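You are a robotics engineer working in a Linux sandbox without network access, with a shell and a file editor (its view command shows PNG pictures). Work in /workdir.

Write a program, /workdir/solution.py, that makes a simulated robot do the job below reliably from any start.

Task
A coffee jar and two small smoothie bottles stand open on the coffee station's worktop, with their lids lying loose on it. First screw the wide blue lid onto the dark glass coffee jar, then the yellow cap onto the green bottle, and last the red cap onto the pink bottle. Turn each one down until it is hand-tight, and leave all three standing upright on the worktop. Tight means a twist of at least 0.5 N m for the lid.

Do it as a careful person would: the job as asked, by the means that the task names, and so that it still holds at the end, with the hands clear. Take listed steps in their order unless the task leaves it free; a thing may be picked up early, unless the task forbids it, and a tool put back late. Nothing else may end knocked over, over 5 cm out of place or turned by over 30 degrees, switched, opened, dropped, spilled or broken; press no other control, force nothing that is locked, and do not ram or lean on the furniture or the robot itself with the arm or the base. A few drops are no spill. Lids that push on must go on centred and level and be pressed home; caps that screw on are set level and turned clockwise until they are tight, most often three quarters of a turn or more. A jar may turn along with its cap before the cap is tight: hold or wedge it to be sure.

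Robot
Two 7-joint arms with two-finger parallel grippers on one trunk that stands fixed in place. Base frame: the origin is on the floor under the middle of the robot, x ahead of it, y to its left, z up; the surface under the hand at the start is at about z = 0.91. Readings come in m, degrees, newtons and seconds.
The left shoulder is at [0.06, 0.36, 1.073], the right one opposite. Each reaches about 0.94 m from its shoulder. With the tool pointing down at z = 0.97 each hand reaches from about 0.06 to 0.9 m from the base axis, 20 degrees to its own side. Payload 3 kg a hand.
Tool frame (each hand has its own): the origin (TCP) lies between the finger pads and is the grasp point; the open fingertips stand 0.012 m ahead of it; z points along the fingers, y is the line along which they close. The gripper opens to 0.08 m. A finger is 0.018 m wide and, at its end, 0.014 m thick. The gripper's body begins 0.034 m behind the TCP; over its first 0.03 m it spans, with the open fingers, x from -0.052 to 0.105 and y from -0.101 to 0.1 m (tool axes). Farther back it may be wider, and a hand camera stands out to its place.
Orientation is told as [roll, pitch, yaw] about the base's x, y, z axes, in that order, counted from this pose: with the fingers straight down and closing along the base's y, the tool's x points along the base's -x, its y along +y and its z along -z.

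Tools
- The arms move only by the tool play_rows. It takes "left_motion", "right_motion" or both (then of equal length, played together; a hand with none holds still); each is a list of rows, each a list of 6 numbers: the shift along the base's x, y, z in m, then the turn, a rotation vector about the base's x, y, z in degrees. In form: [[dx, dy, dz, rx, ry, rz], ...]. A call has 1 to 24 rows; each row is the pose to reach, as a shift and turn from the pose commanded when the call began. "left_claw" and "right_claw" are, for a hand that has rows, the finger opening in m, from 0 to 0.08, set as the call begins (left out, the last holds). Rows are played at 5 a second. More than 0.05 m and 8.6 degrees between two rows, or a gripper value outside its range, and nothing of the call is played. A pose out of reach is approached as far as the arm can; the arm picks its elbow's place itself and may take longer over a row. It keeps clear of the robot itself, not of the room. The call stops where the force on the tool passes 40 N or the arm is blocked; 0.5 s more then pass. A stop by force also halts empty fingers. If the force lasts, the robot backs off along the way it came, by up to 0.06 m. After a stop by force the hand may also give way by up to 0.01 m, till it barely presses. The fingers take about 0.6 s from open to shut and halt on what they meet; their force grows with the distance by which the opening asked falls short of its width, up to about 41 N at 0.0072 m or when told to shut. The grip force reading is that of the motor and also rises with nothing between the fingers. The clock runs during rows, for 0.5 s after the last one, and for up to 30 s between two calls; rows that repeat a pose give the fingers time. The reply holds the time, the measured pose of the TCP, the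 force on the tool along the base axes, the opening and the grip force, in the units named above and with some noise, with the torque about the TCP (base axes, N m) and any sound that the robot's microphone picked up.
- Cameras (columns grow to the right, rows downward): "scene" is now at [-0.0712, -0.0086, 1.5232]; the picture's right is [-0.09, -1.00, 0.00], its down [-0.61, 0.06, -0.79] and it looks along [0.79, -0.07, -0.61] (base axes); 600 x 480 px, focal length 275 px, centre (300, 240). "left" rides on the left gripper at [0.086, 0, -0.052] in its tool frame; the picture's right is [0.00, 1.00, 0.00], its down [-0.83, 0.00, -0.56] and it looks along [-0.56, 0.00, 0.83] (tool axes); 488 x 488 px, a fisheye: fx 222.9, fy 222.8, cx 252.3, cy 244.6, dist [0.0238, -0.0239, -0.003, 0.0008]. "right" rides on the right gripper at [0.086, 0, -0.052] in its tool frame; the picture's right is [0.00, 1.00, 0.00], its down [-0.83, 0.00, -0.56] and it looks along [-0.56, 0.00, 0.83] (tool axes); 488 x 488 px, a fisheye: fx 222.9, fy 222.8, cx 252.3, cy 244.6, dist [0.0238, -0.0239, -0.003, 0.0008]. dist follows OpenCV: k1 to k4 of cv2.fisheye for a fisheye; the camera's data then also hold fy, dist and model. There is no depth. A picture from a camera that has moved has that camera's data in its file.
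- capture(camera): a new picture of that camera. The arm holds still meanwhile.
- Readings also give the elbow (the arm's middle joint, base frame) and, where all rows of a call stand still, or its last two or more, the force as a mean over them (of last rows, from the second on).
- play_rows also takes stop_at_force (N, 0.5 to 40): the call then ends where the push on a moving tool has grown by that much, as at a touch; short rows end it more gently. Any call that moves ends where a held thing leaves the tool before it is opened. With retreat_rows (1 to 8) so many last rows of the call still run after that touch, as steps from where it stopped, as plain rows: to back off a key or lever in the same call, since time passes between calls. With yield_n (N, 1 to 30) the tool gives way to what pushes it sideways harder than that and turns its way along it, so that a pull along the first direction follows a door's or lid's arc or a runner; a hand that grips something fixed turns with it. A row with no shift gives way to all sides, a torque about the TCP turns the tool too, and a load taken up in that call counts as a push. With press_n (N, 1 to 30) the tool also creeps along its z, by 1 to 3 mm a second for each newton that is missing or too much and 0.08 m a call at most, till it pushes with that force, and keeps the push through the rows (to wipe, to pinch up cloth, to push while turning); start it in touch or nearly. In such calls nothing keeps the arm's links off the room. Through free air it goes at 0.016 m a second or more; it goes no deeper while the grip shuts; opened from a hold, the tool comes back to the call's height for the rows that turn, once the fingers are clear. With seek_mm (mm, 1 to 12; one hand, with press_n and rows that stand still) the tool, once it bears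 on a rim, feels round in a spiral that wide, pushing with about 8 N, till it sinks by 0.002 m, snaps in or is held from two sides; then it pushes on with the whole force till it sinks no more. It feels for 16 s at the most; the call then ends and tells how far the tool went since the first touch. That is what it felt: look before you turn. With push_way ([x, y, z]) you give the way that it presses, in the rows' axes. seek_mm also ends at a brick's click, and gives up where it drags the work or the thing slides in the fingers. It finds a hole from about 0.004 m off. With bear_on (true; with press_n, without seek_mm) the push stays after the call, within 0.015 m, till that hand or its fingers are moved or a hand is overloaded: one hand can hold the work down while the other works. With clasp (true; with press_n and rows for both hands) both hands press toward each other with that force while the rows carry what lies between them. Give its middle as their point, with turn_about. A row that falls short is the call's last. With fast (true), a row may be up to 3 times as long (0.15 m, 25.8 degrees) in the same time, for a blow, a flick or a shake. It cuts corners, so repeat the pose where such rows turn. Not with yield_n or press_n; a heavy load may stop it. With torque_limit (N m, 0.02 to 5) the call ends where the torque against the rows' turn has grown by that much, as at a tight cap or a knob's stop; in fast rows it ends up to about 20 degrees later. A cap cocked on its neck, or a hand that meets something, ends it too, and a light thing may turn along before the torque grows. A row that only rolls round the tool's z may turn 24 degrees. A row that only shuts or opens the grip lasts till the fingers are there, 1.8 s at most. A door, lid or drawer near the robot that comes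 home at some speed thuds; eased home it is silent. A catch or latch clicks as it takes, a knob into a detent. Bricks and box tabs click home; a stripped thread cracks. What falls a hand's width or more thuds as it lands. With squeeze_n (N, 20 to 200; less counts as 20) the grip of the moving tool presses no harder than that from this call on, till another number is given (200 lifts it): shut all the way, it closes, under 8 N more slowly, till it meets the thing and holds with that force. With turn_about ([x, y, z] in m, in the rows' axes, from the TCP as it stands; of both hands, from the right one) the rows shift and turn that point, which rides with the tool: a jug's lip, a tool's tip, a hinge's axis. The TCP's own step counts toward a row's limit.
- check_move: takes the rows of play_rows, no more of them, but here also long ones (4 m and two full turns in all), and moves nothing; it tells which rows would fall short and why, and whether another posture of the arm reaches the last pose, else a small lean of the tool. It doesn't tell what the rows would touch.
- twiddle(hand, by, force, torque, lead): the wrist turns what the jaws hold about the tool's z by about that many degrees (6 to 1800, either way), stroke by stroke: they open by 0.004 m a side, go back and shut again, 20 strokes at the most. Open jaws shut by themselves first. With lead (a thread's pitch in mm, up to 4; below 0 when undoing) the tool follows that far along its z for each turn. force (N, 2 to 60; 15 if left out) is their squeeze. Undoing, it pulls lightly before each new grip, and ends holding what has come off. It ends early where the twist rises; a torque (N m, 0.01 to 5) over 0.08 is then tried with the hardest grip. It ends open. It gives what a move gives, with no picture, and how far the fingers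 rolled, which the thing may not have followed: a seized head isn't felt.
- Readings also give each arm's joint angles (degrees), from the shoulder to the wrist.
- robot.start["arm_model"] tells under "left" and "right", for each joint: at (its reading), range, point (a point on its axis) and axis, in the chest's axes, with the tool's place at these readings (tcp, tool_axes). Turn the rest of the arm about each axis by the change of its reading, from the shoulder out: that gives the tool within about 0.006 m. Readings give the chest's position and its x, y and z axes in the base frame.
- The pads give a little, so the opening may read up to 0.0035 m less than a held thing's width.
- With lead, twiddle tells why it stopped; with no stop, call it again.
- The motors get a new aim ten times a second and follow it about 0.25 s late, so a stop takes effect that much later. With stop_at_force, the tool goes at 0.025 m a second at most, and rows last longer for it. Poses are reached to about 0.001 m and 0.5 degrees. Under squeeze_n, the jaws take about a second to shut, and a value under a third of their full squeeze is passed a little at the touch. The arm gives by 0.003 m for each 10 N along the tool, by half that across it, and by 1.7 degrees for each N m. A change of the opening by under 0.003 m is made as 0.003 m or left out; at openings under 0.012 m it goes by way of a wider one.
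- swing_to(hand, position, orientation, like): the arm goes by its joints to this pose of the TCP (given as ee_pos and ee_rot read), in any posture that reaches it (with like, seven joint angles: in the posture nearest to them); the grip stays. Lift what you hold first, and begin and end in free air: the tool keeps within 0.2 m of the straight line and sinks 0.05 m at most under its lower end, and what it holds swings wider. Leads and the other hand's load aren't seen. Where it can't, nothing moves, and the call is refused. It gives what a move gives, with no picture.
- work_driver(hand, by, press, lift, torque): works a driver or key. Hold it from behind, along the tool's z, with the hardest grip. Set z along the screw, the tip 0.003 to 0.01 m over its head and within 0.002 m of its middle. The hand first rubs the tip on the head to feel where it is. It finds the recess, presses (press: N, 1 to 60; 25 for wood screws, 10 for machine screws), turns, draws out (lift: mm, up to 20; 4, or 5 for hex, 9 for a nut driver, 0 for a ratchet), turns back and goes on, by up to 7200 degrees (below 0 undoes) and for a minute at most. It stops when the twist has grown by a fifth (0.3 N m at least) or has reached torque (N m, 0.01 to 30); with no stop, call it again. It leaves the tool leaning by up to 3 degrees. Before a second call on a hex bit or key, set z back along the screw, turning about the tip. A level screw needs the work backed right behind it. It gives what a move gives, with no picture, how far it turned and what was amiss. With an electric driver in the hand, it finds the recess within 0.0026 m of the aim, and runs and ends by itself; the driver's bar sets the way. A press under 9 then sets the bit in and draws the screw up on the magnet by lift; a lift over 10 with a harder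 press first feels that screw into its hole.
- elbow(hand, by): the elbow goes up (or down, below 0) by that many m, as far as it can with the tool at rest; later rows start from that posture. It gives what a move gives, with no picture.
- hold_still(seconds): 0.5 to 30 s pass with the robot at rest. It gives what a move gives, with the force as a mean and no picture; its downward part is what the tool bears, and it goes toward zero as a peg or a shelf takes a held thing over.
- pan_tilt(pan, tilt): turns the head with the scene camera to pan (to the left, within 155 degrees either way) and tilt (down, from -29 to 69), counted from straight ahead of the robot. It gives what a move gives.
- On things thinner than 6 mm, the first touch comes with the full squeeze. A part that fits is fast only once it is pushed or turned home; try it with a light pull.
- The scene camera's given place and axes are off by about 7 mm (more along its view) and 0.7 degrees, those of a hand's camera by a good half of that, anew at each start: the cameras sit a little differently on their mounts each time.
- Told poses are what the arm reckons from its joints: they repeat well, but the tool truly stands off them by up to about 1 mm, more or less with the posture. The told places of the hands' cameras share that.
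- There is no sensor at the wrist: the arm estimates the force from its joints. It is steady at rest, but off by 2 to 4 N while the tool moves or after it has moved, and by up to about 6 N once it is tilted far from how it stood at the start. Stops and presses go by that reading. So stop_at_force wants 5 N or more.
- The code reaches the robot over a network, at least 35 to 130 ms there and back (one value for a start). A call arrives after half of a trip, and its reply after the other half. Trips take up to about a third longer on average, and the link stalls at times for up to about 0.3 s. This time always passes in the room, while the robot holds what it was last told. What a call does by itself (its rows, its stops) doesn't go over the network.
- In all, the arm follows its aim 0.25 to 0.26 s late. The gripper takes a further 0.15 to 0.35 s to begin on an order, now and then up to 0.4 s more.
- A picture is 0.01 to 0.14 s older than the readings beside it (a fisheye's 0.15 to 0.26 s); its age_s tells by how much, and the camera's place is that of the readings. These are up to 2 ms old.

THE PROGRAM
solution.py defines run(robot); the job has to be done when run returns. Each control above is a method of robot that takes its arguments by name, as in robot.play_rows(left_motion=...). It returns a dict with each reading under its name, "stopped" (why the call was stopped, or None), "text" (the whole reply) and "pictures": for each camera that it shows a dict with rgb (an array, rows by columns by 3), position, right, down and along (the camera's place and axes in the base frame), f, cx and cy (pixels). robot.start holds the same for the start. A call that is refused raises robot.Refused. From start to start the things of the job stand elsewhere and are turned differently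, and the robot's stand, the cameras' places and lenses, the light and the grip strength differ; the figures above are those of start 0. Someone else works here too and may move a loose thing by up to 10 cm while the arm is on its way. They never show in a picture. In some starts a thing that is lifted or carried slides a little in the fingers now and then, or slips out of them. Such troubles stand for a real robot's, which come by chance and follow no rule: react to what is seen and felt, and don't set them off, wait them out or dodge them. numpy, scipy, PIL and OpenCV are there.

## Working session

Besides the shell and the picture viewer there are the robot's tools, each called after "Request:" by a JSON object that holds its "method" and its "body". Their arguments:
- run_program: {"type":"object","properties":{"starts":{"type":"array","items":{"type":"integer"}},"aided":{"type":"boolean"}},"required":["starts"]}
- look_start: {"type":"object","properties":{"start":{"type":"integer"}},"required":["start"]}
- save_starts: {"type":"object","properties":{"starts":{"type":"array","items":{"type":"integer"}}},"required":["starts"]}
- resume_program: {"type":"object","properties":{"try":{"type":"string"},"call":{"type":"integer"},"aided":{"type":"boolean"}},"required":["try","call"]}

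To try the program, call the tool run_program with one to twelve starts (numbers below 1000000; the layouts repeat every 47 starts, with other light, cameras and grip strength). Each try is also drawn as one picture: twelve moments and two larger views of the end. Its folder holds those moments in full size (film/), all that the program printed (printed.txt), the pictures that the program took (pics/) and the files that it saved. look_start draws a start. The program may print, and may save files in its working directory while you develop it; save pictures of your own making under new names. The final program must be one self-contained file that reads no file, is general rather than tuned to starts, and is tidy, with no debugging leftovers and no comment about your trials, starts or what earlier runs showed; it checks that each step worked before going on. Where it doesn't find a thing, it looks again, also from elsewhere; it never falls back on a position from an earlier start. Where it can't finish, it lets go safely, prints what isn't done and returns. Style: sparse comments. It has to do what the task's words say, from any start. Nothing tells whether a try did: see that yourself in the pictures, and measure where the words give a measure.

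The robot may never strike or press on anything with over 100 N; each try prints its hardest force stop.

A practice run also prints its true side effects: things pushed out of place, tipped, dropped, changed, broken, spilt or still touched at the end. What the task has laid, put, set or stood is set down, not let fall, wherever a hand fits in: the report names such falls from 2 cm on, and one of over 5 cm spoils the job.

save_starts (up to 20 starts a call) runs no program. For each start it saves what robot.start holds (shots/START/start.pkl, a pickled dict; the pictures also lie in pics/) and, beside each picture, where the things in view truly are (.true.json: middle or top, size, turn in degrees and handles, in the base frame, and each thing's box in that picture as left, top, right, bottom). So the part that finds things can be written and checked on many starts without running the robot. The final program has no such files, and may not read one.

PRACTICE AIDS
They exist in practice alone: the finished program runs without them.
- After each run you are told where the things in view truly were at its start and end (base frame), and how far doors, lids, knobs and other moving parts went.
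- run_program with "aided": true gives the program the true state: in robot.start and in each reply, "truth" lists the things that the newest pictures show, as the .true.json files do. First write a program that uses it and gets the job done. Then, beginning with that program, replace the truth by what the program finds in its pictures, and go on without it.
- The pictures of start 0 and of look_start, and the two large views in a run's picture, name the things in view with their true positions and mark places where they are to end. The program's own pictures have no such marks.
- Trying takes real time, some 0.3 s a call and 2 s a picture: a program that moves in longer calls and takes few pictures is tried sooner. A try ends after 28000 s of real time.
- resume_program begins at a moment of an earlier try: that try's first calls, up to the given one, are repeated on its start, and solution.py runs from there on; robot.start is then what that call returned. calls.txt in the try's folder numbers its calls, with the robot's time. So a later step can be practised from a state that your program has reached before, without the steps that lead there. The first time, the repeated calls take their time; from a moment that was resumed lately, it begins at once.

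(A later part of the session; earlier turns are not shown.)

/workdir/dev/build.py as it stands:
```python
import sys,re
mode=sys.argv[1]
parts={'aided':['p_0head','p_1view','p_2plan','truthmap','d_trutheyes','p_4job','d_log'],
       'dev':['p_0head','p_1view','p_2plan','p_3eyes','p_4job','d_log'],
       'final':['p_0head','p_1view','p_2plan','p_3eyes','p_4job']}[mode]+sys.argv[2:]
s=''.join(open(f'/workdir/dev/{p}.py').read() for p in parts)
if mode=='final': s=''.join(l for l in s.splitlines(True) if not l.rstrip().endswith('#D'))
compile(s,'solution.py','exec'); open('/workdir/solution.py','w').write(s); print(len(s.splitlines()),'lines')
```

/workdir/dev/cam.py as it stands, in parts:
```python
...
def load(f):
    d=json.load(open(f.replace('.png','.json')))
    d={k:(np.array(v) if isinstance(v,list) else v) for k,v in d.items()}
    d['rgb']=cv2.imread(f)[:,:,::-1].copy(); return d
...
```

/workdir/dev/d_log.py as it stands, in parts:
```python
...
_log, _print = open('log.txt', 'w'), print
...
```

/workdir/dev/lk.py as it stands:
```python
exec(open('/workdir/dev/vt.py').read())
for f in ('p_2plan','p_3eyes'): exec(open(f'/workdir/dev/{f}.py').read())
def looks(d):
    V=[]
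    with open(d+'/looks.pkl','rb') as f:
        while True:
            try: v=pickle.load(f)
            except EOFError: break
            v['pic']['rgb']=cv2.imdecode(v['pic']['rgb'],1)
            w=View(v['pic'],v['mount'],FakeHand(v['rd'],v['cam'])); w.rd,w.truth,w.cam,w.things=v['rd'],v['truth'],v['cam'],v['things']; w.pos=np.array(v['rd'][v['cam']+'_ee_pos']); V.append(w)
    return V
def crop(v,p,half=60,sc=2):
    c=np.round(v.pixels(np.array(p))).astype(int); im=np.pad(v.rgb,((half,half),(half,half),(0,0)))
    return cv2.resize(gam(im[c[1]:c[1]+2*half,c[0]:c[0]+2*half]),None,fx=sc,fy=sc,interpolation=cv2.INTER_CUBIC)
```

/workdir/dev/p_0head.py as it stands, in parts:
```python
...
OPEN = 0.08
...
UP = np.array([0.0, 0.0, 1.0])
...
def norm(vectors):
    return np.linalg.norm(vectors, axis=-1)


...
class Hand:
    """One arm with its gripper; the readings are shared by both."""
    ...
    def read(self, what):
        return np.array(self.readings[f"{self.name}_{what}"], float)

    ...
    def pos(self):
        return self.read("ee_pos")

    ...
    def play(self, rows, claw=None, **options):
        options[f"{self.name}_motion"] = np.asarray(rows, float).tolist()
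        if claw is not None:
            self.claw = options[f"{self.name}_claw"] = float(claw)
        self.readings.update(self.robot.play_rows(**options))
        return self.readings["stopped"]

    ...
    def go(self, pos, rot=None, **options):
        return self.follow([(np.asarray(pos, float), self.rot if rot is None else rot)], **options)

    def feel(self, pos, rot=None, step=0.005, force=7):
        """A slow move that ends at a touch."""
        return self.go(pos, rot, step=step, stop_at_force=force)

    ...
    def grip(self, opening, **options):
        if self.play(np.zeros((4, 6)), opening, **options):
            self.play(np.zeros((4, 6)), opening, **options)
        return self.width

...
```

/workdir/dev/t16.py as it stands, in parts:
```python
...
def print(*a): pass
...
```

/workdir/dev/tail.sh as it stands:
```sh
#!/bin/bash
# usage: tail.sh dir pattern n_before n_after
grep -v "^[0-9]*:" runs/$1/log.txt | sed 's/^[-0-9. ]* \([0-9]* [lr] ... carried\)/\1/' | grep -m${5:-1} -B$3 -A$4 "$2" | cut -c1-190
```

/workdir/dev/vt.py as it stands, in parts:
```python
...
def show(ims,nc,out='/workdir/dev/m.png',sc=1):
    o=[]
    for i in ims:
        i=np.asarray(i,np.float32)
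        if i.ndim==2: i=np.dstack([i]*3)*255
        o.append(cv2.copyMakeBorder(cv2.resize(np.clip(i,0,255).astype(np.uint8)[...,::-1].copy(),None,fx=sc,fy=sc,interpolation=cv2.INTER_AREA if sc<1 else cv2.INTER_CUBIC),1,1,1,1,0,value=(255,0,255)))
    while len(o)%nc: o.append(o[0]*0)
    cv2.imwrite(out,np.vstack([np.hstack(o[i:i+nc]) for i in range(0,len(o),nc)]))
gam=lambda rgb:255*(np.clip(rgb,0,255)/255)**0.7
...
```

```bash
cd /workdir; dev/tail.sh 027_start2 "Looking again" 5 0 1;  grep -v "^[0-9]*:\|second" runs/027_start2/log.txt | sed 's/^[-0-9. ]* \([0-9]* [lr] ... carried\)/\1/' | tail -n 24 | head -16 | cut -c1-170; for s in 0 7; do echo == $s;  dev/tail.sh 027_start$s "Looking again" 3 9 1; done
```

```text
 146 r cof pinpoint [623.6 -63.2] p[623.4 -64.7 1118.9] F[-1.3 -1.2 -0.5] w79.6/0 c[0.6 1.7 -127.9] y14 t0
     eyes 15 blu [640 -269.5] sight [-0.4 0.4] 1.0 0.06 0.01 
     eyes 16 blu [639.6 -269.1] sight [0 0] 0.97 0.01 0.04 
 170 r blu took p[639.5 -269.3 928] F[-0.3 -1 0.5] w65.2/22 l[0.5 0.3 -5] y90 t0
   STOP right 173 [633 -184 1119] stopped in row 11 (right hand): the held thing left the tool; the commanded pose is now the measured one [-1.1 -1.5 0.2]
Looking again: the right hand was stopped: stopped in row 11 (right hand): the held thing left the tool; the commanded pose is now the measured one
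278 r gre carried p[751.3 -144.9 1055.3] F[0.4 -0.3 -0.1] w61.9/0 s[-0.3 0.9 -71.3] y14 t0
   plan coffee jar 33 None
     eyes 28 cof [623.5 -63.3] sight [-0.4 1.1] 0.33 0.0 0.0 
 293 r cof pinpoint [623.5 -62.9] p[623.7 -62.3 1118.8] F[0.3 -1.3 0.8] w80.0/0 c[0.3 -0.7 -127.8] y14 t0
     eyes 32 blu [637.9 -227.3] sight [0 0.4] 1.0 0.12 0.01 
     eyes 33 blu [637.9 -226.9] sight [0 0] 0.97 0.0 0.05 
 317 r blu took p[638 -226.9 929] F[-0.9 -1 0.2] w65.0/22 l[0 -0.1 -6] y68 t0
   STOP right 319 [638 -227 1058] stopped in row 5 (right hand): the held thing left the tool; the commanded pose is now the measured one [0.3 -2.7 0.2]
Looking again: the right hand was stopped: stopped in row 5 (right hand): the held thing left the tool; the commanded pose is now the measured one
   plan coffee jar 341 ('pink bottle', array([0.752, 0.044]))
     eyes 44 pin [771.7 104.2] sight [0.4 1.9] 0.59 0.02 0.0 
 413 l pin took p[772.3 106.3 1056.9] F[0.6 -0.4 2.9] w33.6/37 s[-1.3 -0.3 -72.9] y-179 t0
425 l pin carried p[752.5 45.5 1056.8] F[0.8 0.7 0.3] w61.6/0 s[-1.5 -1.5 -72.8] y-179 t0
   plan coffee jar 183 None
Looking again: the left hand was stopped: the arm fell short
Looking again: the left hand was stopped: the arm fell short
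== 0
     eyes 31 yel [580.4 -89.5] sight [0.4 0.4] 1.0 0.0 0.07 
 555 l yel took p[580.4 -89.3 923.4] F[-0.3 -0.8 0.5] w39.7/20 l[-0.4 -0.7 -5.4] y90 t0
   STOP left 557 [581 -89 1065] stopped in row 5 (left hand): the held thing left the tool; the commanded pose is now the measured one [1.1 -1.3 0.8]
Looking again: the left hand was stopped: stopped in row 5 (left hand): the held thing left the tool; the commanded pose is now the measured one
     eyes 41 pin [660 112] 0.56 second 0.08
     eyes 41 gre [576 28] 0.56 second 0.13
     eyes 41 cof [712 -224] 0.72 second 0.21
     eyes 41 yel [564 -100] 0.8 second 0.09
     eyes 41 red [580 100] 0.65 second 0.01
   plan green bottle 20 None
     eyes 42 gre [573.8 28] sight [0 1.5] 0.42 0.0 0.0 
 647 l gre pinpoint [574.5 29.1] p[572.6 28.2 1119.4] F[1.1 -0.7 -0.4] w80.0/0 s[1.4 -0.2 -135.4] y179 t0
     eyes 46 yel [561.4 -98.9] sight [1.1 2.7] 1.0 0.0 0.19 
== 7
     eyes 18 blu [640.7 -169.1] sight [0.8 0.4] 0.96 0.0 0.04 
 229 r blu took p[641.3 -169.1 927.6] F[0.3 -1.7 -0.4] w65.5/21 l[-1.3 0.1 -4.6] y90 t0
   STOP right 232 [636 -83 1119] stopped in row 11 (right hand): the held thing left the tool; the commanded pose is now the measured one [0.1 0.1 -2.9]
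Looking again: the right hand was stopped: stopped in row 11 (right hand): the held thing left the tool; the commanded pose is now the measured one
     eyes 28 pin [748 104] 0.55 second 0.11
     eyes 28 gre [792 44] 0.56 second 0.13
     eyes 28 cof [636 40] 0.83 second 0.27
     eyes 28 blu [636 -100] 0.8 second 0.10
     eyes 28 yel [632 -40] 0.81 second 0.05
     eyes 28 red [632 152] 0.71 second 0.02
   plan coffee jar 39 None
     eyes 29 cof [628.5 37] sight [-1.5 -1.1] 0.33 0.01 0.0 
 323 l cof pinpoint [628.5 37] p[627.9 37.1 1119.2] F[-1 -1.2 -1.2] w80.0/0 c[-0.9 -1.1 -128.2] y-75 t0
```

```bash
cd /workdir; tail -n 16 runs/027_start2/calls.txt | tr '\n' ' '; cat > /tmp/a.py <<'E'
exec(open('/workdir/dev/lk.py').read())
V=looks('/workdir/runs/027_start2')
v=V[-1]; print({k:v.rd[k] for k in v.rd if k.startswith('left') and ('joint' in k or 'ee_' in k)})
st=pickle.load(open('/workdir/shots/2/start.pkl','rb')); print(np.array(st['arm_model']['left']['range']).T)
import glob
f=sorted(glob.glob('/workdir/runs/027_start2/film/*'))[-2:]
cv2.imwrite('/workdir/dev/m.png',np.hstack([cv2.imread(x) for x in f]))
E
python /tmp/a.py; for s in 9; do grep "stroke drop" runs/026_start$s/log.txt | grep -o "[0-9]*:[0-9.]* [0-9]*:[0-9.]* [0-9]*:[0-9.]* [0-9]*:[0-9.]*  *[0-9]* [lr] ... stroke drop [0-9.]*" | awk '$NF>0.3'; done;  grep "stroke drop" runs/027_start5/log.txt | cut -c1-260 | head -6
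```

```text
261 418.8 s play_rows 262 419.9 s play_rows 263 420.9 s play_rows 264 421.9 s play_rows 265 423.4 s play_rows 266 425.4 s play_rows 267 425.5 s capture 268 427.4 s play_rows 269 428.2 s play_rows 270 428.9 s play_rows 271 429.8 s play_rows 272 430.6 s play_rows 273 431.4 s play_rows 274 432.2 s play_rows 275 433.0 s play_rows 276 433.9 s play_rows {'left_ee_pos': [0.7713, 0.1051, 1.1211], 'left_ee_rot': [-0.3, -10.3, -0.1], 'left_joint angles': [161.6, -56.5, -102.8, 63.0, -61.4, 87.1, 42.1], "left joints allow a turn about the tool's z of": [250.0, -70.0]}
[[-164.  -99. -164.    6. -164.  -33. -209.]
 [ 164.   99.  164.  174.  164.  179.  119.]]
258:0.44 261:0.64 264:0.73 267:0.82  314 r blu stroke drop 0.56
261:0.48 264:0.37 267:0.32 270:0.32  599 l yel stroke drop 0.47
264:0.68 267:0.75 270:0.80 273:0.85  847 r red stroke drop 0.88
9:0.03 18:0.08 27:0.08 36:0.06 45:0.05 54:0.01 63:0.04 72:0.00 81:-0.08 90:-0.09  282 r blu stroke drop 0.07 p[574.2 -64.3 1070.5] F[-2 -3.6 -1.9] w78.9/0 
99:0.00 108:0.07 117:0.13 126:0.09 135:0.07 144:0.10 153:0.08 162:0.07 171:0.08 180:0.08  302 r blu stroke drop 0.03 p[573 -61.3 1068.8] F[-1 0.3 -1.4] w79.9/0 
189:0.04 198:0.02 207:0.02 216:0.02 225:0.00 234:0.00 243:-0.05 252:-0.03 261:-0.04 270:-0.03  319 r blu stroke drop -0.02 p[574.8 -63.5 1068.3] F[-1 0.1 -0.4] w79.9/0 
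279:0.11 288:0.07 297:0.14 306:0.13 315:0.15 324:0.10 333:0.08 342:0.10 351:0.14 360:0.29  339 r blu stroke drop 0.28 p[574.1 -63.9 1066.5] F[-0.5 -0.1 -1] w79.9/0 
369:0.39 372:0.46 375:0.50 378:0.49 381:0.59 384:0.22 387:0.38 390:0.82  357 r blu stroke drop 0.91 p[574.5 -62.6 1066.3] F[-0.4 -0.2 -1.4] w79.9/0 
9:0.03 18:0.03 27:0.06 36:0.02 45:0.05 54:0.02 63:-0.03 72:0.01 81:0.02 90:-0.02  599 l yel stroke drop 0.09 p[577.9 154.7 1059.2] F[-1.1 -0.3 1.7] w67.7/0 
```

View /workdir/dev/m.png

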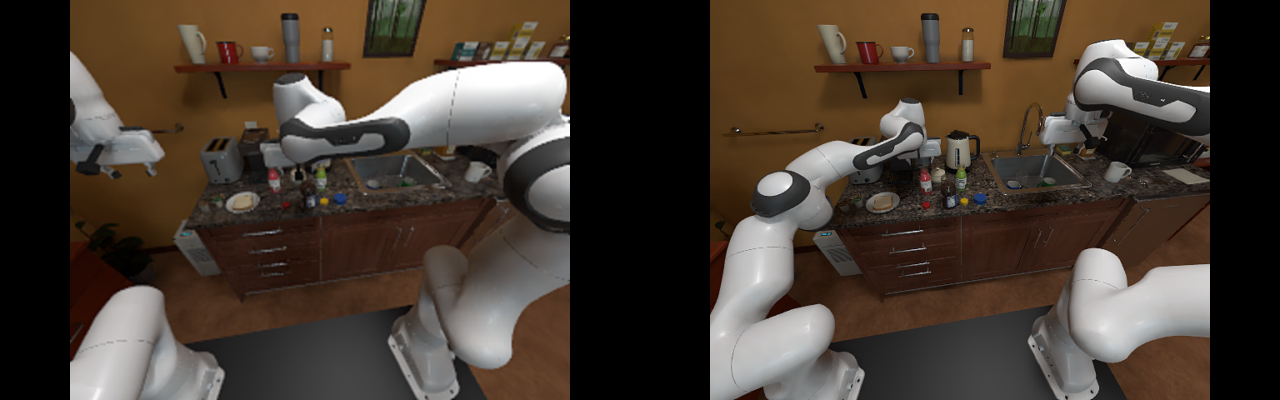

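```bash
cd /workdir; cat > /tmp/a.py <<'E'
import pickle,glob,numpy as np
def rds(d):
    with open(d+'/looks.pkl','rb') as f:
        while True:
            try: v=pickle.load(f)
            except EOFError: return
            yield v
for d in sorted(glob.glob('/workdir/runs/027_*')):
    R=[(v['cam'],np.array(v['rd'][v['cam']+'_joint angles']),v['rd'][v['cam']+'_ee_rot']) for v in rds(d)]
    o=d[-8:]
    for c in('left','right'):
        J=np.array([j for k,j,r in R if k==c and abs(r[1])<60]); o+=' %s j1 %d..%d j2 %d..%d j3 %d..%d'%(c[0],J[:,0].min(),J[:,0].max(),J[:,1].min(),J[:,1].max(),J[:,2].min(),J[:,2].max())
    print(o)
    if d.endswith('start2'): print([(i,k[0],*j[:3].astype(int).tolist()) for i,(k,j,r) in enumerate(R) if k=='left'])
E
python /tmp/a.py
cat > dev/x5.py <<'E'


def run(robot):
    rd = dict(robot.start); h = Hand(robot, rd, 'right'); h.claw = 0
    def S(tag):
        T = [t for t in robot.capture(camera=h.name)['truth'] if t['name'] == 'lid' and norm(t['centre'][:2] - h.pos[:2]) < .04]
        _print(tag, 'w%.1f/%.0f' % (h.width * 1000, h.read('grasp_force')), h.read('force'), *['%s y%d t%d z%.1f' % (((t['centre'] - h.pos) @ h.rot * 1000).round(1), t['yaw'], t['tilt'], t['centre'][2] * 1000) for t in T])
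    p, r = h.pos, h.rot
    S('start'); h.grip(OPEN); S('open')
    h.grip(0, squeeze_n=20); S('light'); h.grip(OPEN); S('open')
    h.play([[0, 0, 0, 0, 0, a] for a in (8, 0, -8, 0)]); S('wiggle'); h.grip(0); h.grip(OPEN); S('open')
    for dz in (3, 6, 10, 15, 20):
        h.grip(0.069); st = h.feel(p - dz / 1000 * UP, r, step=.002, force=25); S('down %d %s' % (dz, bool(st))); h.grip(OPEN); S('open')
E
python dev/build.py dev x5
```

```text
7_start0 l j1 15..141 j2 -24..55 j3 -115..16 r j1 9..163 j2 -48..44 j3 -105..13
_start10 l j1 0..37 j2 -12..49 j3 -15..30 r j1 10..44 j2 -12..44 j3 -23..20
_start11 l j1 1..46 j2 -12..40 j3 -24..18 r j1 9..57 j2 -12..43 j3 -32..8
_start12 l j1 0..43 j2 -12..31 j3 -21..20 r j1 14..54 j2 -12..46 j3 -26..0
_start13 l j1 11..163 j2 -78..41 j3 -133..20 r j1 12..163 j2 -81..37 j3 -98..-1
_start14 l j1 16..163 j2 -81..44 j3 -105..-5 r j1 9..163 j2 -82..56 j3 -127..1
7_start2 l j1 16..163 j2 -56..21 j3 -106..-6 r j1 7..73 j2 -21..35 j3 -50..3
[(0, 'l', 16, 3, -14), (1, 'l', 21, 19, -6), (2, 'l', 39, 21, -18), (3, 'l', 49, -12, -10), (4, 'l', 37, 2, -26), (17, 'l', 50, -3, -50), (18, 'l', 54, 15, -47), (19, 'l', 73, 20, -60), (20, 'l', 88, -30, -42), (21, 'l', 98, -27, -71), (34, 'l', 114, -45, -74), (35, 'l', 150, -48, -90), (36, 'l', 163, -40, -106), (37, 'l', 122, -33, -63), (38, 'l', 122, -42, -74), (44, 'l', 161, -56, -102)]
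_start20 l j1 1..45 j2 -12..45 j3 -23..13 r j1 10..51 j2 -12..45 j3 -33..1
7_start4 l j1 10..48 j2 -12..44 j3 -26..8 r j1 3..43 j2 -12..42 j3 -22..29
7_start5 l j1 12..60 j2 -13..43 j3 -38..13 r j1 7..43 j2 -12..26 j3 -19..22
7_start6 l j1 8..163 j2 -82..40 j3 -112..26 r j1 13..164 j2 -81..31 j3 -106..12
7_start7 l j1 7..83 j2 -27..47 j3 -66..21 r j1 -13..79 j2 -25..45 j3 -63..29
1305 lines
```

Request:
{"method": "resume_program", "body": {"try": "027_start14", "call": 350, "aided": true}}

```text
start 14: the program ran to its end; ended at 509 s after 37 calls; force stops 0; side effects: none; picture: runs/028_start14/film.png
truly, at the start (base frame, m): coffee jar middle [0.808, -0.305, 0.991], turned 38.0 degrees; smoothie bottle middle [0.712, -0.022, 0.984], turned -11.0 degrees; smoothie bottle middle [0.841, 0.077, 0.984], turned -41.0 degrees; lid middle [0.69, -0.27, 0.923], turned 90.0 degrees; lid middle [0.68, -0.14, 0.917], turned 90.0 degrees; lid middle [0.68, 0.05, 0.917], turned 90.0 degrees
truly, at the end (base frame, m): coffee jar middle [0.798, -0.302, 0.991], turned 35.0 degrees; smoothie bottle middle [0.77, 0.156, 0.984], turned -14.0 degrees; smoothie bottle middle [0.841, 0.077, 0.984], turned -41.0 degrees; lid middle [0.798, -0.302, 1.063], turned -153.0 degrees; kettle switch middle [0.939, -0.217, 0.948], turned to 0.0 degrees (shut 0.0, open 14.0); lid middle [0.68, -0.14, 0.917], turned 90.0 degrees; kettle middle [1.036, -0.193, 1.024], turned -90.0 degrees; kettle lid middle [1.037, -0.165, 1.125], turned to -0.0 degrees (shut 0.0, open 82.0); sugar bowl lid middle [0.885, -0.025, 0.986], turned 90.0 degrees; kettle base middle [1.036, -0.162, 0.921], turned -90.0 degrees; sugar bowl middle [0.885, -0.025, 0.942], turned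 90.0 degrees; mug middle [0.9, -0.482, 0.787], turned 90.0 degrees; lid middle [0.68, 0.05, 0.917], turned 90.0 degrees; plug middle [1.16, -0.433, 0.926], turned -90.0 degrees; coffee pod middle [0.72, 0.44, 0.928], turned -90.0 degrees; coffee pod middle [0.74, 0.38, 0.928], turned -90.0 degrees
truly, parts that move: pod coffee brewer lid turns from 0 (shut) to 100 (open) degrees: -0 at the start, -0 to -0 on the way, -0 at the end; toaster browning dial turns from 0 (shut) to 250 (open) degrees: 100 at the start, 100 to 100 on the way, 100 at the end; toaster lever slides from 0 (shut) to 76 (open) mm: -0 at the start, -0 to -0 on the way, -0 at the end; kettle lid turns from 0 (shut) to 82 (open) degrees: -0 at the start, -0 to -0 on the way, -0 at the end; kettle switch turns from 0 (shut) to 14 (open) degrees: 0 at the start, 0 to 0 on the way, 0 at the end; top coffee station drawer slides from 0 (shut) to 475 (open) mm: 0 at the start, 0 to 0 on the way, 0 at the end; tap spout turns from 0 (shut) to 60 (open) degrees: 0 at the start, 0 to 0 on the way, 0 at the end
start w64.5/43 [1.4 1.8 -5.7] [-2.2 0.4 4.8] y-152 t1 z1064.0
open w79.8/0 [1.1 2.8 -2.6] [-2 -8 4.2] y-152 t1 z1064.0
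light w64.6/17 [0.1 -0.3 -1.4] [-2.7 -0.8 5] y-152 t2 z1064.0
open w79.5/0 [0.7 1.7 -2] [-3.1 -4.5 5.4] y-152 t0 z1063.0
wiggle w79.5/0 [0.4 1.7 -2] [-2.5 -5.3 6] y-152 t0 z1063.0
open w79.5/0 [0.2 2 -1.7] [-2.7 -4.8 5.5] y-152 t0 z1063.0
down 3 False w69.1/0 [0.7 0.2 -1.1] [-2.7 -2.1 2.3] y-152 t1 z1064.0
open w80.0/0 [0.1 1.9 -0.6] [-2.5 -6.3 2.5] y-153 t0 z1063.0
down 6 False w69.1/1 [0.8 0.6 -0.4] [-2.3 -2.5 -1] y-153 t1 z1064.0
open w80.0/0 [1.1 2 -0.9] [-2.2 -5.9 -0.1] y-153 t0 z1063.0
down 10 False w68.6/0 [1.8 0.6 0.1] [-2.9 -2.3 -5] y-153 t1 z1064.0
open w79.7/0 [1.6 2 -2.2] [-2.1 -5.2 -5] y-153 t0 z1063.0
down 15 False w69.0/1 [1.3 -0.2 1] [-2.8 -1.5 -8.9] y-153 t1 z1064.0
open w80.0/0 [0.5 2.1 -0.6] [-2.2 -6.7 -8.6] y-153 t0 z1063.0
down 20 False w69.6/1 [1.1 -0.8 3.3] [-1.5 0.6 -13.9] y-153 t2 z1064.0
open w80.0/0 [1.9 2.1 -0.7] [-1.7 -4.5 -13.4] y-153 t0 z1063.0
```

```bash
cd /workdir
cat > dev/x5.py <<'E'


def run(robot):
    rd = dict(robot.start); h = Hand(robot, rd, 'right'); h.claw = 0
    def S(tag):
        T = [t for t in robot.capture(camera=h.name)['truth'] if t['name'] == 'lid' and norm(t['centre'][:2] - h.pos[:2]) < .04]
        _print(tag, 'w%.1f/%.0f' % (h.width * 1000, h.read('grasp_force')), h.read('force'), *['%s y%d t%d z%.1f' % (((t['centre'] - h.pos) @ h.rot * 1000).round(1), t['yaw'], t['tilt'], t['centre'][2] * 1000) for t in T])
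    def lift():
        p = h.pos; h.go(p + .004 * UP); S('lift'); h.go(p); S('back')
    h.grip(0, squeeze_n=20); S('eased'); h.grip(OPEN); S('open'); lift()
    h.grip(0, squeeze_n=20); S('light'); h.grip(OPEN); S('open'); lift()
    for k in range(5):
        h.grip(0, squeeze_n=200); S('hard'); h.grip(OPEN); S('open')
E
python dev/build.py dev x5
```

```text
1305 lines
```

Request:
{"method": "resume_program", "body": {"try": "027_start14", "call": 350, "aided": true}}

```text
start 14: the program ran to its end; ended at 501 s after 36 calls; force stops 0; side effects: none; picture: runs/029_start14/film.png
truly, at the start (base frame, m): coffee jar middle [0.808, -0.305, 0.991], turned 38.0 degrees; smoothie bottle middle [0.712, -0.022, 0.984], turned -11.0 degrees; smoothie bottle middle [0.841, 0.077, 0.984], turned -41.0 degrees; lid middle [0.69, -0.27, 0.923], turned 90.0 degrees; lid middle [0.68, -0.14, 0.917], turned 90.0 degrees; lid middle [0.68, 0.05, 0.917], turned 90.0 degrees
truly, at the end (base frame, m): coffee jar middle [0.798, -0.301, 0.992], turned 35.0 degrees; smoothie bottle middle [0.77, 0.156, 0.984], turned -14.0 degrees; smoothie bottle middle [0.841, 0.077, 0.984], turned -41.0 degrees; lid middle [0.798, -0.303, 1.064], turned -153.0 degrees; kettle switch middle [0.939, -0.217, 0.948], turned to 0.0 degrees (shut 0.0, open 14.0); lid middle [0.68, -0.14, 0.917], turned 90.0 degrees; kettle middle [1.036, -0.193, 1.024], turned -90.0 degrees; kettle lid middle [1.037, -0.165, 1.125], turned to -0.0 degrees (shut 0.0, open 82.0); sugar bowl lid middle [0.885, -0.025, 0.986], turned 90.0 degrees; kettle base middle [1.036, -0.162, 0.921], turned -90.0 degrees; sugar bowl middle [0.885, -0.025, 0.942], turned 90.0 degrees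; mug middle [0.9, -0.482, 0.787], turned 90.0 degrees; lid middle [0.68, 0.05, 0.917], turned 90.0 degrees; plug middle [1.16, -0.433, 0.926], turned -90.0 degrees; coffee pod middle [0.72, 0.44, 0.928], turned -90.0 degrees; coffee pod middle [0.74, 0.38, 0.928], turned -90.0 degrees
truly, parts that move: kettle switch turns from 0 (shut) to 14 (open) degrees: 0 at the start, 0 to 0 on the way, 0 at the end; kettle lid turns from 0 (shut) to 82 (open) degrees: -0 at the start, -0 to -0 on the way, -0 at the end
eased w64.5/19 [1.3 1.7 -4.9] [-2 0.5 4.7] y-152 t1 z1064.0
open w79.4/0 [0.6 2.8 -2.4] [-3 -7 4] y-152 t1 z1064.0
lift w79.5/0 [0.4 2 -1.4] [-2.9 -5.9 9.4] y-152 t0 z1063.0
back w79.5/0 [0.2 1.4 -0.3] [-3.1 -5.5 4.3] y-152 t0 z1063.0
light w64.6/17 [-0.2 0.4 0] [-3 -0.6 4.3] y-152 t2 z1064.0
open w79.7/0 [-0.1 1.4 -0.1] [-3 -5.8 5.2] y-152 t0 z1063.0
lift w79.7/0 [-0.3 0.6 0.2] [-2.8 -5.4 8.8] y-152 t0 z1063.0
back w79.7/0 [0.5 1.9 -0.6] [-3.2 -6.8 5] y-152 t0 z1063.0
hard w64.5/45 [2 1.2 -0.9] [-3.5 -0 5] y-152 t1 z1064.0
open w79.5/0 [2 2 -0.8] [-3.4 -4 6] y-152 t0 z1063.0
hard w64.5/44 [1.1 0.7 -0.7] [-2.4 0.4 4.7] y-152 t1 z1064.0
open w80.0/0 [1.5 1.5 -0.8] [-2.4 -2.7 5.6] y-152 t0 z1063.0
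hard w64.5/45 [1.7 0.7 -0.9] [-2.5 0.2 4.6] y-152 t1 z1064.0
open w80.0/0 [2 1.2 -0.8] [-2.5 -2 5.6] y-152 t0 z1063.0
hard w64.3/45 [1.7 -0.4 -0.1] [-2.3 -0.1 4.8] y-153 t1 z1064.0
open w80.0/0 [1.9 1.3 -0.5] [-2.2 -1.1 5.8] y-153 t0 z1063.0
hard w64.3/45 [2.1 0.3 -0.6] [-2.2 0.4 4.8] y-153 t0 z1064.0
open w79.8/0 [1.6 1.9 -1.3] [-2 -7.5 4.1] y-153 t2 z1064.0
```

```bash
cd /workdir; python - <<'E'
s=open('dev/x5.py').read()
s=s[:s.index("    h.grip(0, squeeze_n=20); S('eased')")]+'''    h.grip(OPEN); S('open'); h.readings.update(robot.hold_still(seconds=2)); S('wait'); lift()
    h.grip(0, squeeze_n=20); S('light'); h.grip(OPEN); S('open'); h.readings.update(robot.hold_still(seconds=2)); S('wait'); lift()
'''
open('dev/x5.py','w').write(s)
E
python dev/build.py dev x5; cat > /tmp/a.py <<'E'
exec(open('/workdir/dev/lk.py').read())
V=looks('/workdir/runs/027_start14')
for i in (23,24): v=V[i]; print(v.cam,v.pos,v.rd[v.cam+'_ee_rot'],v.rd[v.cam+'_gripper_width'],[(t['name'][:3],np.round(t['centre'],3),t['tilt']) for t in v.truth if t['name'] in('smoothie bottle','coffee jar')])
show([gam(V[i].rgb) for i in (22,23,24)],3,sc=.7)
E
python /tmp/a.py
```

```text
1303 lines
right [0.7715 0.1557 1.1486] [0.1, -39.9, 14.9] 0.0642 [('cof', array([0.798, 0.164, 1.071]), 17), ('smo', array([0.831, 0.261, 0.938]), 90), ('smo', array([0.841, 0.078, 0.984]), 0)]
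right [0.7704 0.1544 1.19  ] [0.1, -39.9, 14.9] 0.0642 [('cof', array([0.797, 0.163, 1.112]), 17), ('smo', array([0.831, 0.261, 0.938]), 90), ('smo', array([0.842, 0.078, 0.984]), 0)]
```

Request:
{"method": "resume_program", "body": {"try": "027_start14", "call": 350, "aided": true}}

```text
start 14: the program ran to its end; ended at 487 s after 18 calls; force stops 0; side effects: none; picture: runs/030_start14/film.png
truly, at the start (base frame, m): coffee jar middle [0.808, -0.305, 0.991], turned 38.0 degrees; smoothie bottle middle [0.712, -0.022, 0.984], turned -11.0 degrees; smoothie bottle middle [0.841, 0.077, 0.984], turned -41.0 degrees; lid middle [0.69, -0.27, 0.923], turned 90.0 degrees; lid middle [0.68, -0.14, 0.917], turned 90.0 degrees; lid middle [0.68, 0.05, 0.917], turned 90.0 degrees
truly, at the end (base frame, m): coffee jar middle [0.799, -0.301, 0.991], turned 36.0 degrees; smoothie bottle middle [0.77, 0.156, 0.984], turned -14.0 degrees; smoothie bottle middle [0.841, 0.077, 0.984], turned -41.0 degrees; lid middle [0.799, -0.301, 1.063], turned -152.0 degrees; kettle switch middle [0.939, -0.217, 0.948], turned to 0.0 degrees (shut 0.0, open 14.0); lid middle [0.68, -0.14, 0.917], turned 90.0 degrees; kettle middle [1.036, -0.193, 1.024], turned -90.0 degrees; kettle lid middle [1.037, -0.165, 1.125], turned to -0.0 degrees (shut 0.0, open 82.0); sugar bowl lid middle [0.885, -0.025, 0.986], turned 90.0 degrees; kettle base middle [1.036, -0.162, 0.921], turned -90.0 degrees; sugar bowl middle [0.885, -0.025, 0.942], turned 90.0 degrees; mug middle [0.9, -0.482, 0.787], turned 90.0 degrees; lid middle [0.68, 0.05, 0.917], turned 90.0 degrees; plug middle [1.16, -0.433, 0.926], turned -90.0 degrees; coffee pod middle [0.72, 0.44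, 0.928], turned -90.0 degrees; coffee pod middle [0.74, 0.38, 0.928], turned -90.0 degrees
truly, parts that move: kettle switch turns from 0 (shut) to 14 (open) degrees: 0 at the start, 0 to 0 on the way, 0 at the end; kettle lid turns from 0 (shut) to 82 (open) degrees: -0 at the start, -0 to -0 on the way, -0 at the end
open w79.8/0 [1.2 3.2 -2.7] [-1.8 -8.1 4.1] y-152 t1 z1064.0
wait w79.8/0 [1.2 3.2 -2.6] [-2 -8.1 4.1] y-152 t1 z1064.0
lift w80.0/0 [1.5 1.8 -1.4] [-3.1 -4.8 9.5] y-152 t0 z1063.0
back w80.0/0 [-0.2 1.7 -0.5] [-3.3 -4.7 4.4] y-152 t0 z1063.0
light w64.6/18 [-0.2 1.3 -0.8] [-2.8 -0.6 4.1] y-152 t2 z1064.0
open w79.7/0 [0.2 2.5 -0.8] [-3 -4.9 5.1] y-152 t0 z1063.0
wait w79.7/0 [0.3 2.5 -0.8] [-3 -4.9 5.1] y-152 t0 z1063.0
lift w79.7/0 [0 2.7 -0.2] [-3.1 -4.9 9.5] y-152 t0 z1063.0
back w79.7/0 [0 2.9 -0.5] [-2.9 -5.5 4.7] y-152 t0 z1063.0
```

View /workdir/dev/m.png

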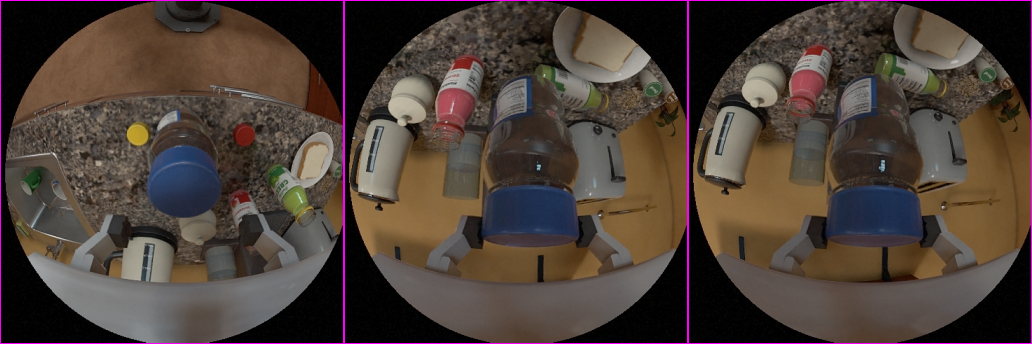

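```bash
cd /workdir
cat > dev/x6.py <<'E'


def run(robot):
    rd = dict(robot.start); h = Hand(robot, rd, 'right'); h.claw = 0; u = Hand(robot, rd, 'left')
    def S(tag):
        T = [t for t in robot.capture(camera=h.name)['truth'] if t['name'] == 'smoothie bottle' and norm(t['centre'][:2] - np.array([.62, -.02])) < .15]
        _print(tag, 'H w%.1f/%.0f' % (h.width * 1000, h.read('grasp_force')), h.read('force'), 'U w%.1f' % (u.width * 1000), u.read('force'), *['%s y%d t%d' % (((t['centre'] - np.array([.618, -.021, .984])) * 1000).round(0), t['yaw'], t['tilt']) for t in T])
    S('start')
    #EXP
    u.grip(0, squeeze_n=22); S('steady')
    for w in (0.057, 0.062, 0.07, OPEN): h.grip(w); S('open')
    for k in range(4): h.feel(h.pos - [0.008, 0, 0], force=15); S('back')
    u.grip(0.068); S('free')
E
python dev/build.py dev x6
```

```text
1305 lines
```

Request:
{"method": "resume_program", "body": {"try": "027_start6", "call": 678, "aided": true}}

```text
start 6: the program ran to its end; ended at 943 s after 21 calls; force stops 0; side effects: smoothie bottle is still touched; picture: runs/031_start6/film.png
truly, at the start (base frame, m): coffee jar middle [0.735, -0.074, 0.991], turned 76.0 degrees; smoothie bottle middle [0.67, 0.036, 0.984], turned -178.0 degrees; smoothie bottle middle [0.778, 0.188, 0.984], turned 58.0 degrees; lid middle [0.64, -0.17, 0.923], turned 90.0 degrees; lid middle [0.63, -0.04, 0.917], turned 90.0 degrees; pod coffee brewer lid middle [0.916, 0.295, 1.156], turned to -0.0 degrees (shut 0.0, open 100.0); slice of bread middle [0.676, 0.36, 0.923]; side plate middle [0.675, 0.36, 0.92], turned 90.0 degrees; kettle switch middle [0.889, -0.117, 0.948], turned to 0.0 degrees (shut 0.0, open 14.0); kettle lid middle [0.987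, -0.065, 1.125], turned to -0.0 degrees (shut 0.0, open 82.0); lid middle [0.63, 0.15, 0.917], turned 90.0 degrees; coffee pod middle [0.69, 0.48, 0.928], turned -90.0 degrees; sugar bowl lid middle [0.835, 0.075, 0.986], turned 90.0 degrees; coffee pod middle [0.67, 0.54, 0.928], turned -90.0 degrees; kettle middle [0.986, -0.093, 1.024], turned -90.0 degrees; sugar bowl middle [0.835, 0.075, 0.942], turned 90.0 degrees
truly, at the end (base frame, m): coffee jar middle [0.742, -0.067, 0.991], turned 73.0 degrees; smoothie bottle middle [0.623, 0.251, 0.984], turned -178.0 degrees; smoothie bottle middle [0.58, -0.034, 0.984], turned 59.0 degrees; lid middle [0.581, -0.034, 1.054], turned 124.0 degrees; lid middle [0.742, -0.067, 1.063], turned -153.0 degrees; sugar bowl lid middle [0.845, 0.085, 0.986], turned 82.0 degrees; lid middle [0.623, 0.251, 1.054], turned -180.0 degrees; sugar bowl middle [0.845, 0.085, 0.942], turned 82.0 degrees; kettle lid middle [0.987, -0.065, 1.125], turned to -0.0 degrees (shut 0.0, open 82.0); kettle middle [0.986, -0.093, 1.024], turned -90.0 degrees; kettle base middle [0.986, -0.062, 0.921], turned -90.0 degrees; slice of bread middle [0.675, 0.361, 0.923]; side plate middle [0.675, 0.361, 0.92], turned 91.0 degrees; top coffee station drawer middle [0.813, 0.279, 0.787], slid to 0.0 (shut 0.0, open 0.475); pod coffee brewer lid middle [0.916, 0.295, 1.156], turned to -0.0 degrees (shut 0.0, open 100.0)
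truly, parts that move: pod coffee brewer lid turns from 0 (shut) to 100 (open) degrees: -0 at the start, -0 to -0 on the way, -0 at the end; kettle switch turns from 0 (shut) to 14 (open) degrees: 0 at the start, 0 to 0 on the way, 0 at the end; kettle lid turns from 0 (shut) to 82 (open) degrees: -0 at the start, -0 to -0 on the way, -0 at the end; toaster browning dial turns from 0 (shut) to 250 (open) degrees: 100 at the start, 100 to 100 on the way, 100 at the end; pod coffee brewer power button slides from 0 (shut) to 3 (open) mm: -0 at the start, -0 to -0 on the way, -0 at the end; pod coffee brewer brew button slides from 0 (shut) to 3 (open) mm: -0 at the start, -0 to -0 on the way, -0 at the end; toaster lever slides from 0 (shut) to 76 (open) mm: -0 at the start, -0 to -0 on the way, -0 at the end; tap spout turns from 0 (shut) to 60 (open) degrees: 0 at the start, 0 to 0 on the way, 0 at the end
start H w54.6/34 [-2.7 0.3 0.3] U w67.5 [-1.1 -0.2 0.8] [-3 0 0] y55 t0
steady H w54.6/34 [-1.5 -3.5 0.3] U w40.2 [-1.7 2.7 1.1] [-2 -1 0] y55 t0
open H w57.6/0 [0 -2 -0.8] U w40.2 [-3.7 0.6 1.4] [-4 -3 0] y58 t0
open H w61.5/0 [1 0.1 -0.7] U w40.2 [-5.3 -0.8 1.5] [-4 -3 0] y58 t0
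open H w69.0/0 [0.2 3.4 -0.5] U w40.2 [-5 -3.7 0.8] [-4 -5 0] y58 t1
open H w78.9/0 [-1.2 5.6 -0.4] U w40.2 [-3.1 -5.3 1.1] [-5 -7 1] y58 t2
back H w78.6/0 [6.6 8.4 -1.6] U w40.2 [-10.7 -8.5 1.4] [-9 -9 1] y58 t2
back H w78.6/0 [13 8.6 -1.1] U w40.5 [-16 -8.8 1.6] [-13 -10 1] y55 t3
back H w80.1/0 [-3.8 -1.4 0.6] U w16.2 [-1.1 0.2 1.6] [-30 -13 0] y60 t0
back H w80.1/0 [-1.1 -0.2 0.4] U w0.0 [-0.7 0 1.7] [-38 -13 0] y59 t0
free H w80.1/0 [-1.4 0.7 0] U w68.1 [-0.7 0 1.6] [-38 -13 0] y59 t0
```

```bash
cd /workdir; python - <<'E'
s=open('dev/x6.py').read()
s=s[:s.index("    #EXP")]+'''    #EXP
    u.go(u.pos + .06 * UP); p, r = h.pos, h.rot
    h.grip(0, squeeze_n=20); S('eased')
    h.grip(0.066); S('open')
    h.grip(0, squeeze_n=20); S('light'); h.grip(0.066); S('open')
    h.grip(0, squeeze_n=200); S('hard'); h.grip(0.066); S('open')
    h.feel(p - .006 * UP, r, step=.002, force=30); S('down'); h.grip(0.056); h.grip(0.066); S('open')
    h.go(p, r); S('up'); h.grip(0.056); h.grip(0.066); S('open')
'''
open('dev/x6.py','w').write(s)
E
python dev/build.py dev x6; grep -h "holds\|tight" runs/027_start{0,4,5,6,7,10,11,12,13,20}/log.txt | grep -v "cof\|blu" | awk '{for(i=1;i<=NF;i++) if($i~/^w/) w=$i; else if ($i~/^s\[/) {s=$i" "$(i+1); y=$(i+3)}; if ($4=="holds") printf "%s %s %s] %s -> ", $2,w,s,y; else print s"]",y}' | paste - - | column -t | head -12
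```

```text
1308 linesbash: column: command not found
```

Request:
{"method": "resume_program", "body": {"try": "027_start6", "call": 678, "aided": true}}

```text
start 6: the program ran to its end; ended at 947 s after 24 calls; force stops 0; side effects: smoothie bottle is still touched; picture: runs/032_start6/film.png
truly, at the start (base frame, m): coffee jar middle [0.735, -0.074, 0.991], turned 76.0 degrees; smoothie bottle middle [0.67, 0.036, 0.984], turned -178.0 degrees; smoothie bottle middle [0.778, 0.188, 0.984], turned 58.0 degrees; lid middle [0.64, -0.17, 0.923], turned 90.0 degrees; lid middle [0.63, -0.04, 0.917], turned 90.0 degrees; pod coffee brewer lid middle [0.916, 0.295, 1.156], turned to -0.0 degrees (shut 0.0, open 100.0); slice of bread middle [0.676, 0.36, 0.923]; side plate middle [0.675, 0.36, 0.92], turned 90.0 degrees; kettle switch middle [0.889, -0.117, 0.948], turned to 0.0 degrees (shut 0.0, open 14.0); kettle lid middle [0.987, -0.065, 1.125], turned to -0.0 degrees (shut 0.0, open 82.0); lid middle [0.63, 0.15, 0.917], turned 90.0 degrees; coffee pod middle [0.69, 0.48, 0.928], turned -90.0 degrees; sugar bowl lid middle [0.835, 0.075, 0.986], turned 90.0 degrees; coffee pod middle [0.67, 0.54, 0.928], turned -90.0 degrees; kettle middle [0.986, -0.093, 1.024], turned -90.0 degrees; sugar bowl middle [0.835, 0.075, 0.942], turned 90.0 degrees
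truly, at the end (base frame, m): coffee jar middle [0.742, -0.067, 0.991], turned 73.0 degrees; smoothie bottle middle [0.623, 0.251, 0.984], turned -178.0 degrees; smoothie bottle middle [0.613, -0.027, 0.984], turned 60.0 degrees; lid middle [0.613, -0.027, 1.054], turned 125.0 degrees; lid middle [0.742, -0.067, 1.063], turned -153.0 degrees; sugar bowl lid middle [0.845, 0.085, 0.986], turned 82.0 degrees; sugar bowl middle [0.845, 0.085, 0.942], turned 82.0 degrees; lid middle [0.623, 0.251, 1.054], turned -180.0 degrees; kettle base middle [0.986, -0.062, 0.921], turned -90.0 degrees; kettle middle [0.986, -0.093, 1.024], turned -90.0 degrees; slice of bread middle [0.675, 0.361, 0.923]; side plate middle [0.675, 0.361, 0.92], turned 91.0 degrees; top coffee station drawer middle [0.813, 0.279, 0.787], slid to 0.0 (shut 0.0, open 0.475); pod coffee brewer lid middle [0.916, 0.295, 1.156], turned to -0.0 degrees (shut 0.0, open 100.0)
truly, parts that move: pod coffee brewer lid turns from 0 (shut) to 100 (open) degrees: -0 at the start, -0 to -0 on the way, -0 at the end; kettle switch turns from 0 (shut) to 14 (open) degrees: 0 at the start, 0 to 0 on the way, 0 at the end; kettle lid turns from 0 (shut) to 82 (open) degrees: -0 at the start, -0 to -0 on the way, -0 at the end; top coffee station drawer slides from 0 (shut) to 475 (open) mm: 0 at the start, 0 to 0 on the way, 0 at the end
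start H w54.6/34 [-2.7 0.3 0.3] U w67.5 [-1.1 -0.2 0.8] [-3 0 0] y55 t0
eased H w54.9/21 [-1.9 -0.2 0.8] U w67.5 [-0.9 0 1.5] [-4 -1 0] y57 t0
open H w65.7/0 [-2.4 -0.1 0.9] U w67.5 [-0.9 0 1.5] [-5 -6 0] y59 t0
light H w54.9/20 [-2.1 -1.3 0.5] U w67.5 [-0.9 -0.1 1.5] [-5 -1 0] y59 t0
open H w66.0/0 [-2.1 -1.1 0.4] U w67.5 [-0.9 -0.1 1.5] [-5 -6 0] y59 t0
hard H w54.9/34 [-2.3 -1 0.1] U w67.5 [-0.9 -0.1 1.5] [-5 -1 0] y59 t0
open H w66.0/0 [-2.1 -0.5 -0.2] U w67.5 [-0.9 -0.2 1.5] [-5 -6 0] y59 t0
down H w66.0/1 [-3.3 -1.5 9.7] U w67.5 [-1 -0.2 1.5] [-5 -6 0] y59 t0
open H w66.0/0 [-2.7 0.5 -0.1] U w67.5 [-0.7 -0.3 1.7] [-5 -6 0] y59 t0
up H w66.6/1 [-2.8 -3.1 10.3] U w67.5 [-0.7 -0.3 1.7] [-5 -6 0] y60 t0
open H w65.4/0 [-2.5 0 -0.6] U w67.5 [-0.5 -0.2 1.8] [-5 -6 0] y60 t0
```

```bash
cd /workdir; cat > /tmp/a.py <<'E'
import re,glob
R=[]
for f in sorted(glob.glob('/workdir/runs/02[067]_*/log.txt')):
    L=open(f).read().splitlines()
    for i,l in enumerate(L):
        m=re.search(r'(\w) (gre|pin) holds .* w([\d.]+)/(\d+) s\[(\S+) (\S+) \S+\] y(-?\d+)',l)
        if not m: continue
        t=next((x for x in L[i:] if ' tight ' in x),''); k=re.search(r's\[(\S+) (\S+) \S+\] y(-?\d+)',t)
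        j=L.index(t) if t else i; e=re.search(r'sight \[(\S+) (\S+)\]',L[j+1]) if j+1<len(L) else None
        d=re.search(r'drop (\S+)',L[j-1])
        R.append((int(m[7])%30,m[1],f.split('/')[3],m[2],'y',m[7],k and k[3],'w',m[3],m[4],'x',m[5],k and k[1],'T',d and d[1],'after',e and e[2]))
for r in sorted(R): print(*r)
E
python /tmp/a.py
```

```text
0 r 027_start0 gre y 180 177 w 53.4 41 x 0.1 -1.7 T 0.67 after -1.9
2 l 027_start4 gre y -118 -135 w 53.6 35 x 2.4 0.6 T 0.95 after -0.4
2 r 027_start6 gre y -178 -178 w 53.4 33 x -0.6 -2.1 T 0.79 after -0.4
4 r 027_start12 pin y -26 -26 w 53.8 27 x -0.3 -2.7 T 1.12 after -0.8
5 l 027_start7 gre y 155 150 w 53.0 34 x 0.5 -0.6 T 0.89 after -0.7
6 l 027_start10 gre y -54 -54 w 52.9 40 x 3.4 0.5 T 1.01 after -1.1
6 r 027_start5 gre y 126 126 w 53.5 33 x 2.8 0.6 T 0.74 after -0.4
6 r 027_start7 pin y 6 6 w 53.0 34 x -0.5 -2.2 T 0.82 after -1.5
7 l 027_start4 pin y 67 67 w 53.2 35 x 1.8 0.8 T 0.77 after -0.7
7 r 027_start0 pin y 157 157 w 52.8 40 x 1.3 -0.8 T 0.88 after -1.1
7 r 027_start11 gre y 157 157 w 53.0 39 x 1.3 -0.7 T 1.32 after 1.1
7 r 027_start11 pin y 157 157 w 53.3 38 x 3.4 2.3 T 0.93 after 0.7
11 l 027_start12 gre y -109 -109 w 53.1 26 x 1.4 -0.5 T 0.91 after 1.5
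11 r 027_start13 gre y -19 -19 w 52.6 38 x 1.5 -1.9 T 1.22 after -12.7
13 l 027_start20 gre y -137 -137 w 52.4 36 x 1.8 -0.2 T 0.65 after 0.4
14 l 026_start1 gre y -136 -135 w 52.0 31 x 0.1 -1.3 T 0.61 after 0
14 l 026_start1 pin y 14 14 w 51.9 32 x 2.5 0.4 T 0.84 after 0.7
14 r 020_start30 pin y -106 -106 w 51.8 44 x 3.3 0 T 0.61 after None
15 l 026_start3 pin y 75 75 w 52.2 32 x 2.2 0.7 T 0.81 after -1.9
15 l 026_start9 pin y -15 -15 w 52.4 28 x 1.1 -1 T 0.88 after -1.1
15 r 020_start3 pin y 75 75 w 52.2 33 x 2.7 0.5 T 0.67 after None
15 r 026_start30 pin y -105 -105 w 51.8 44 x 2.8 -0.4 T 1.04 after -1.1
15 r 026_start9 gre y -15 -15 w 52.4 28 x 2.2 0.9 T 0.74 after 0.8
15 r 027_start10 pin y 15 15 w 51.6 40 x 0.3 -2.1 T 0.99 after -0.4
15 r 027_start20 pin y -45 -45 w 52.2 36 x 0.1 -2.5 T 0.65 after -0.7
16 r 020_start30 gre y -134 -134 w 51.8 44 x 0.4 -1.1 T 0.99 after None
17 l 026_start17 pin y -73 -74 w 52.0 36 x 1.4 -1.4 T 0.70 after 1.1
18 l 026_start30 gre y -132 -135 w 51.8 44 x 1 0.5 T 1.05 after 0.7
20 l 026_start17 gre y 170 165 w 52.4 37 x -0.3 -3.7 T 0.97 after 0
21 r 020_start3 gre y -39 -45 w 53.0 33 x 5.7 1.7 T 0.79 after None
24 r 027_start13 pin y -36 -36 w 53.1 38 x 2.2 -2.6 T 0.93 after 26.6
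27 l 027_start5 pin y 87 75 w 53.5 34 x 0.5 -1.6 T 0.87 after -0.8
27 r 026_start3 gre y -33 -33 w 53.7 32 x 2 0.3 T 0.69 after 0
28 r 027_start6 pin y 58 55 w 53.4 33 x -0.1 -4.8 T 0.83 after 26.3
29 r 026_start25 gre y 29 29 w 53.8 37 x -2 -1.7 T 0.72 after -0.7
```

```bash
cd /workdir; python - <<'E'
s=open('dev/x6.py').read()
s=s[:s.index("    #EXP")]+'''    #EXP
    p, r = h.pos, h.rot
    u.grip(0, squeeze_n=200); u.play([[0, 0, -.003, 0, 0, 0], [0, 0, -.006, 0, 0, 0]]); S('press')
    for w in (0.062, 0.07, OPEN): h.grip(w); S('open')
    for k in range(3): h.play([[0, -.003, 0, 0, 0, 0]]); S('side')
    h.play([[0, .005, 0, 0, 0, 0], [0, .009, 0, 0, 0, 0]]); S('centre')
    for k in range(3): h.play([[.002, 0, 0, 0, 0, 0]]); S('fwd')
'''
open('dev/x6.py','w').write(s)
E
python dev/build.py dev x6
```

```text
1307 lines
```

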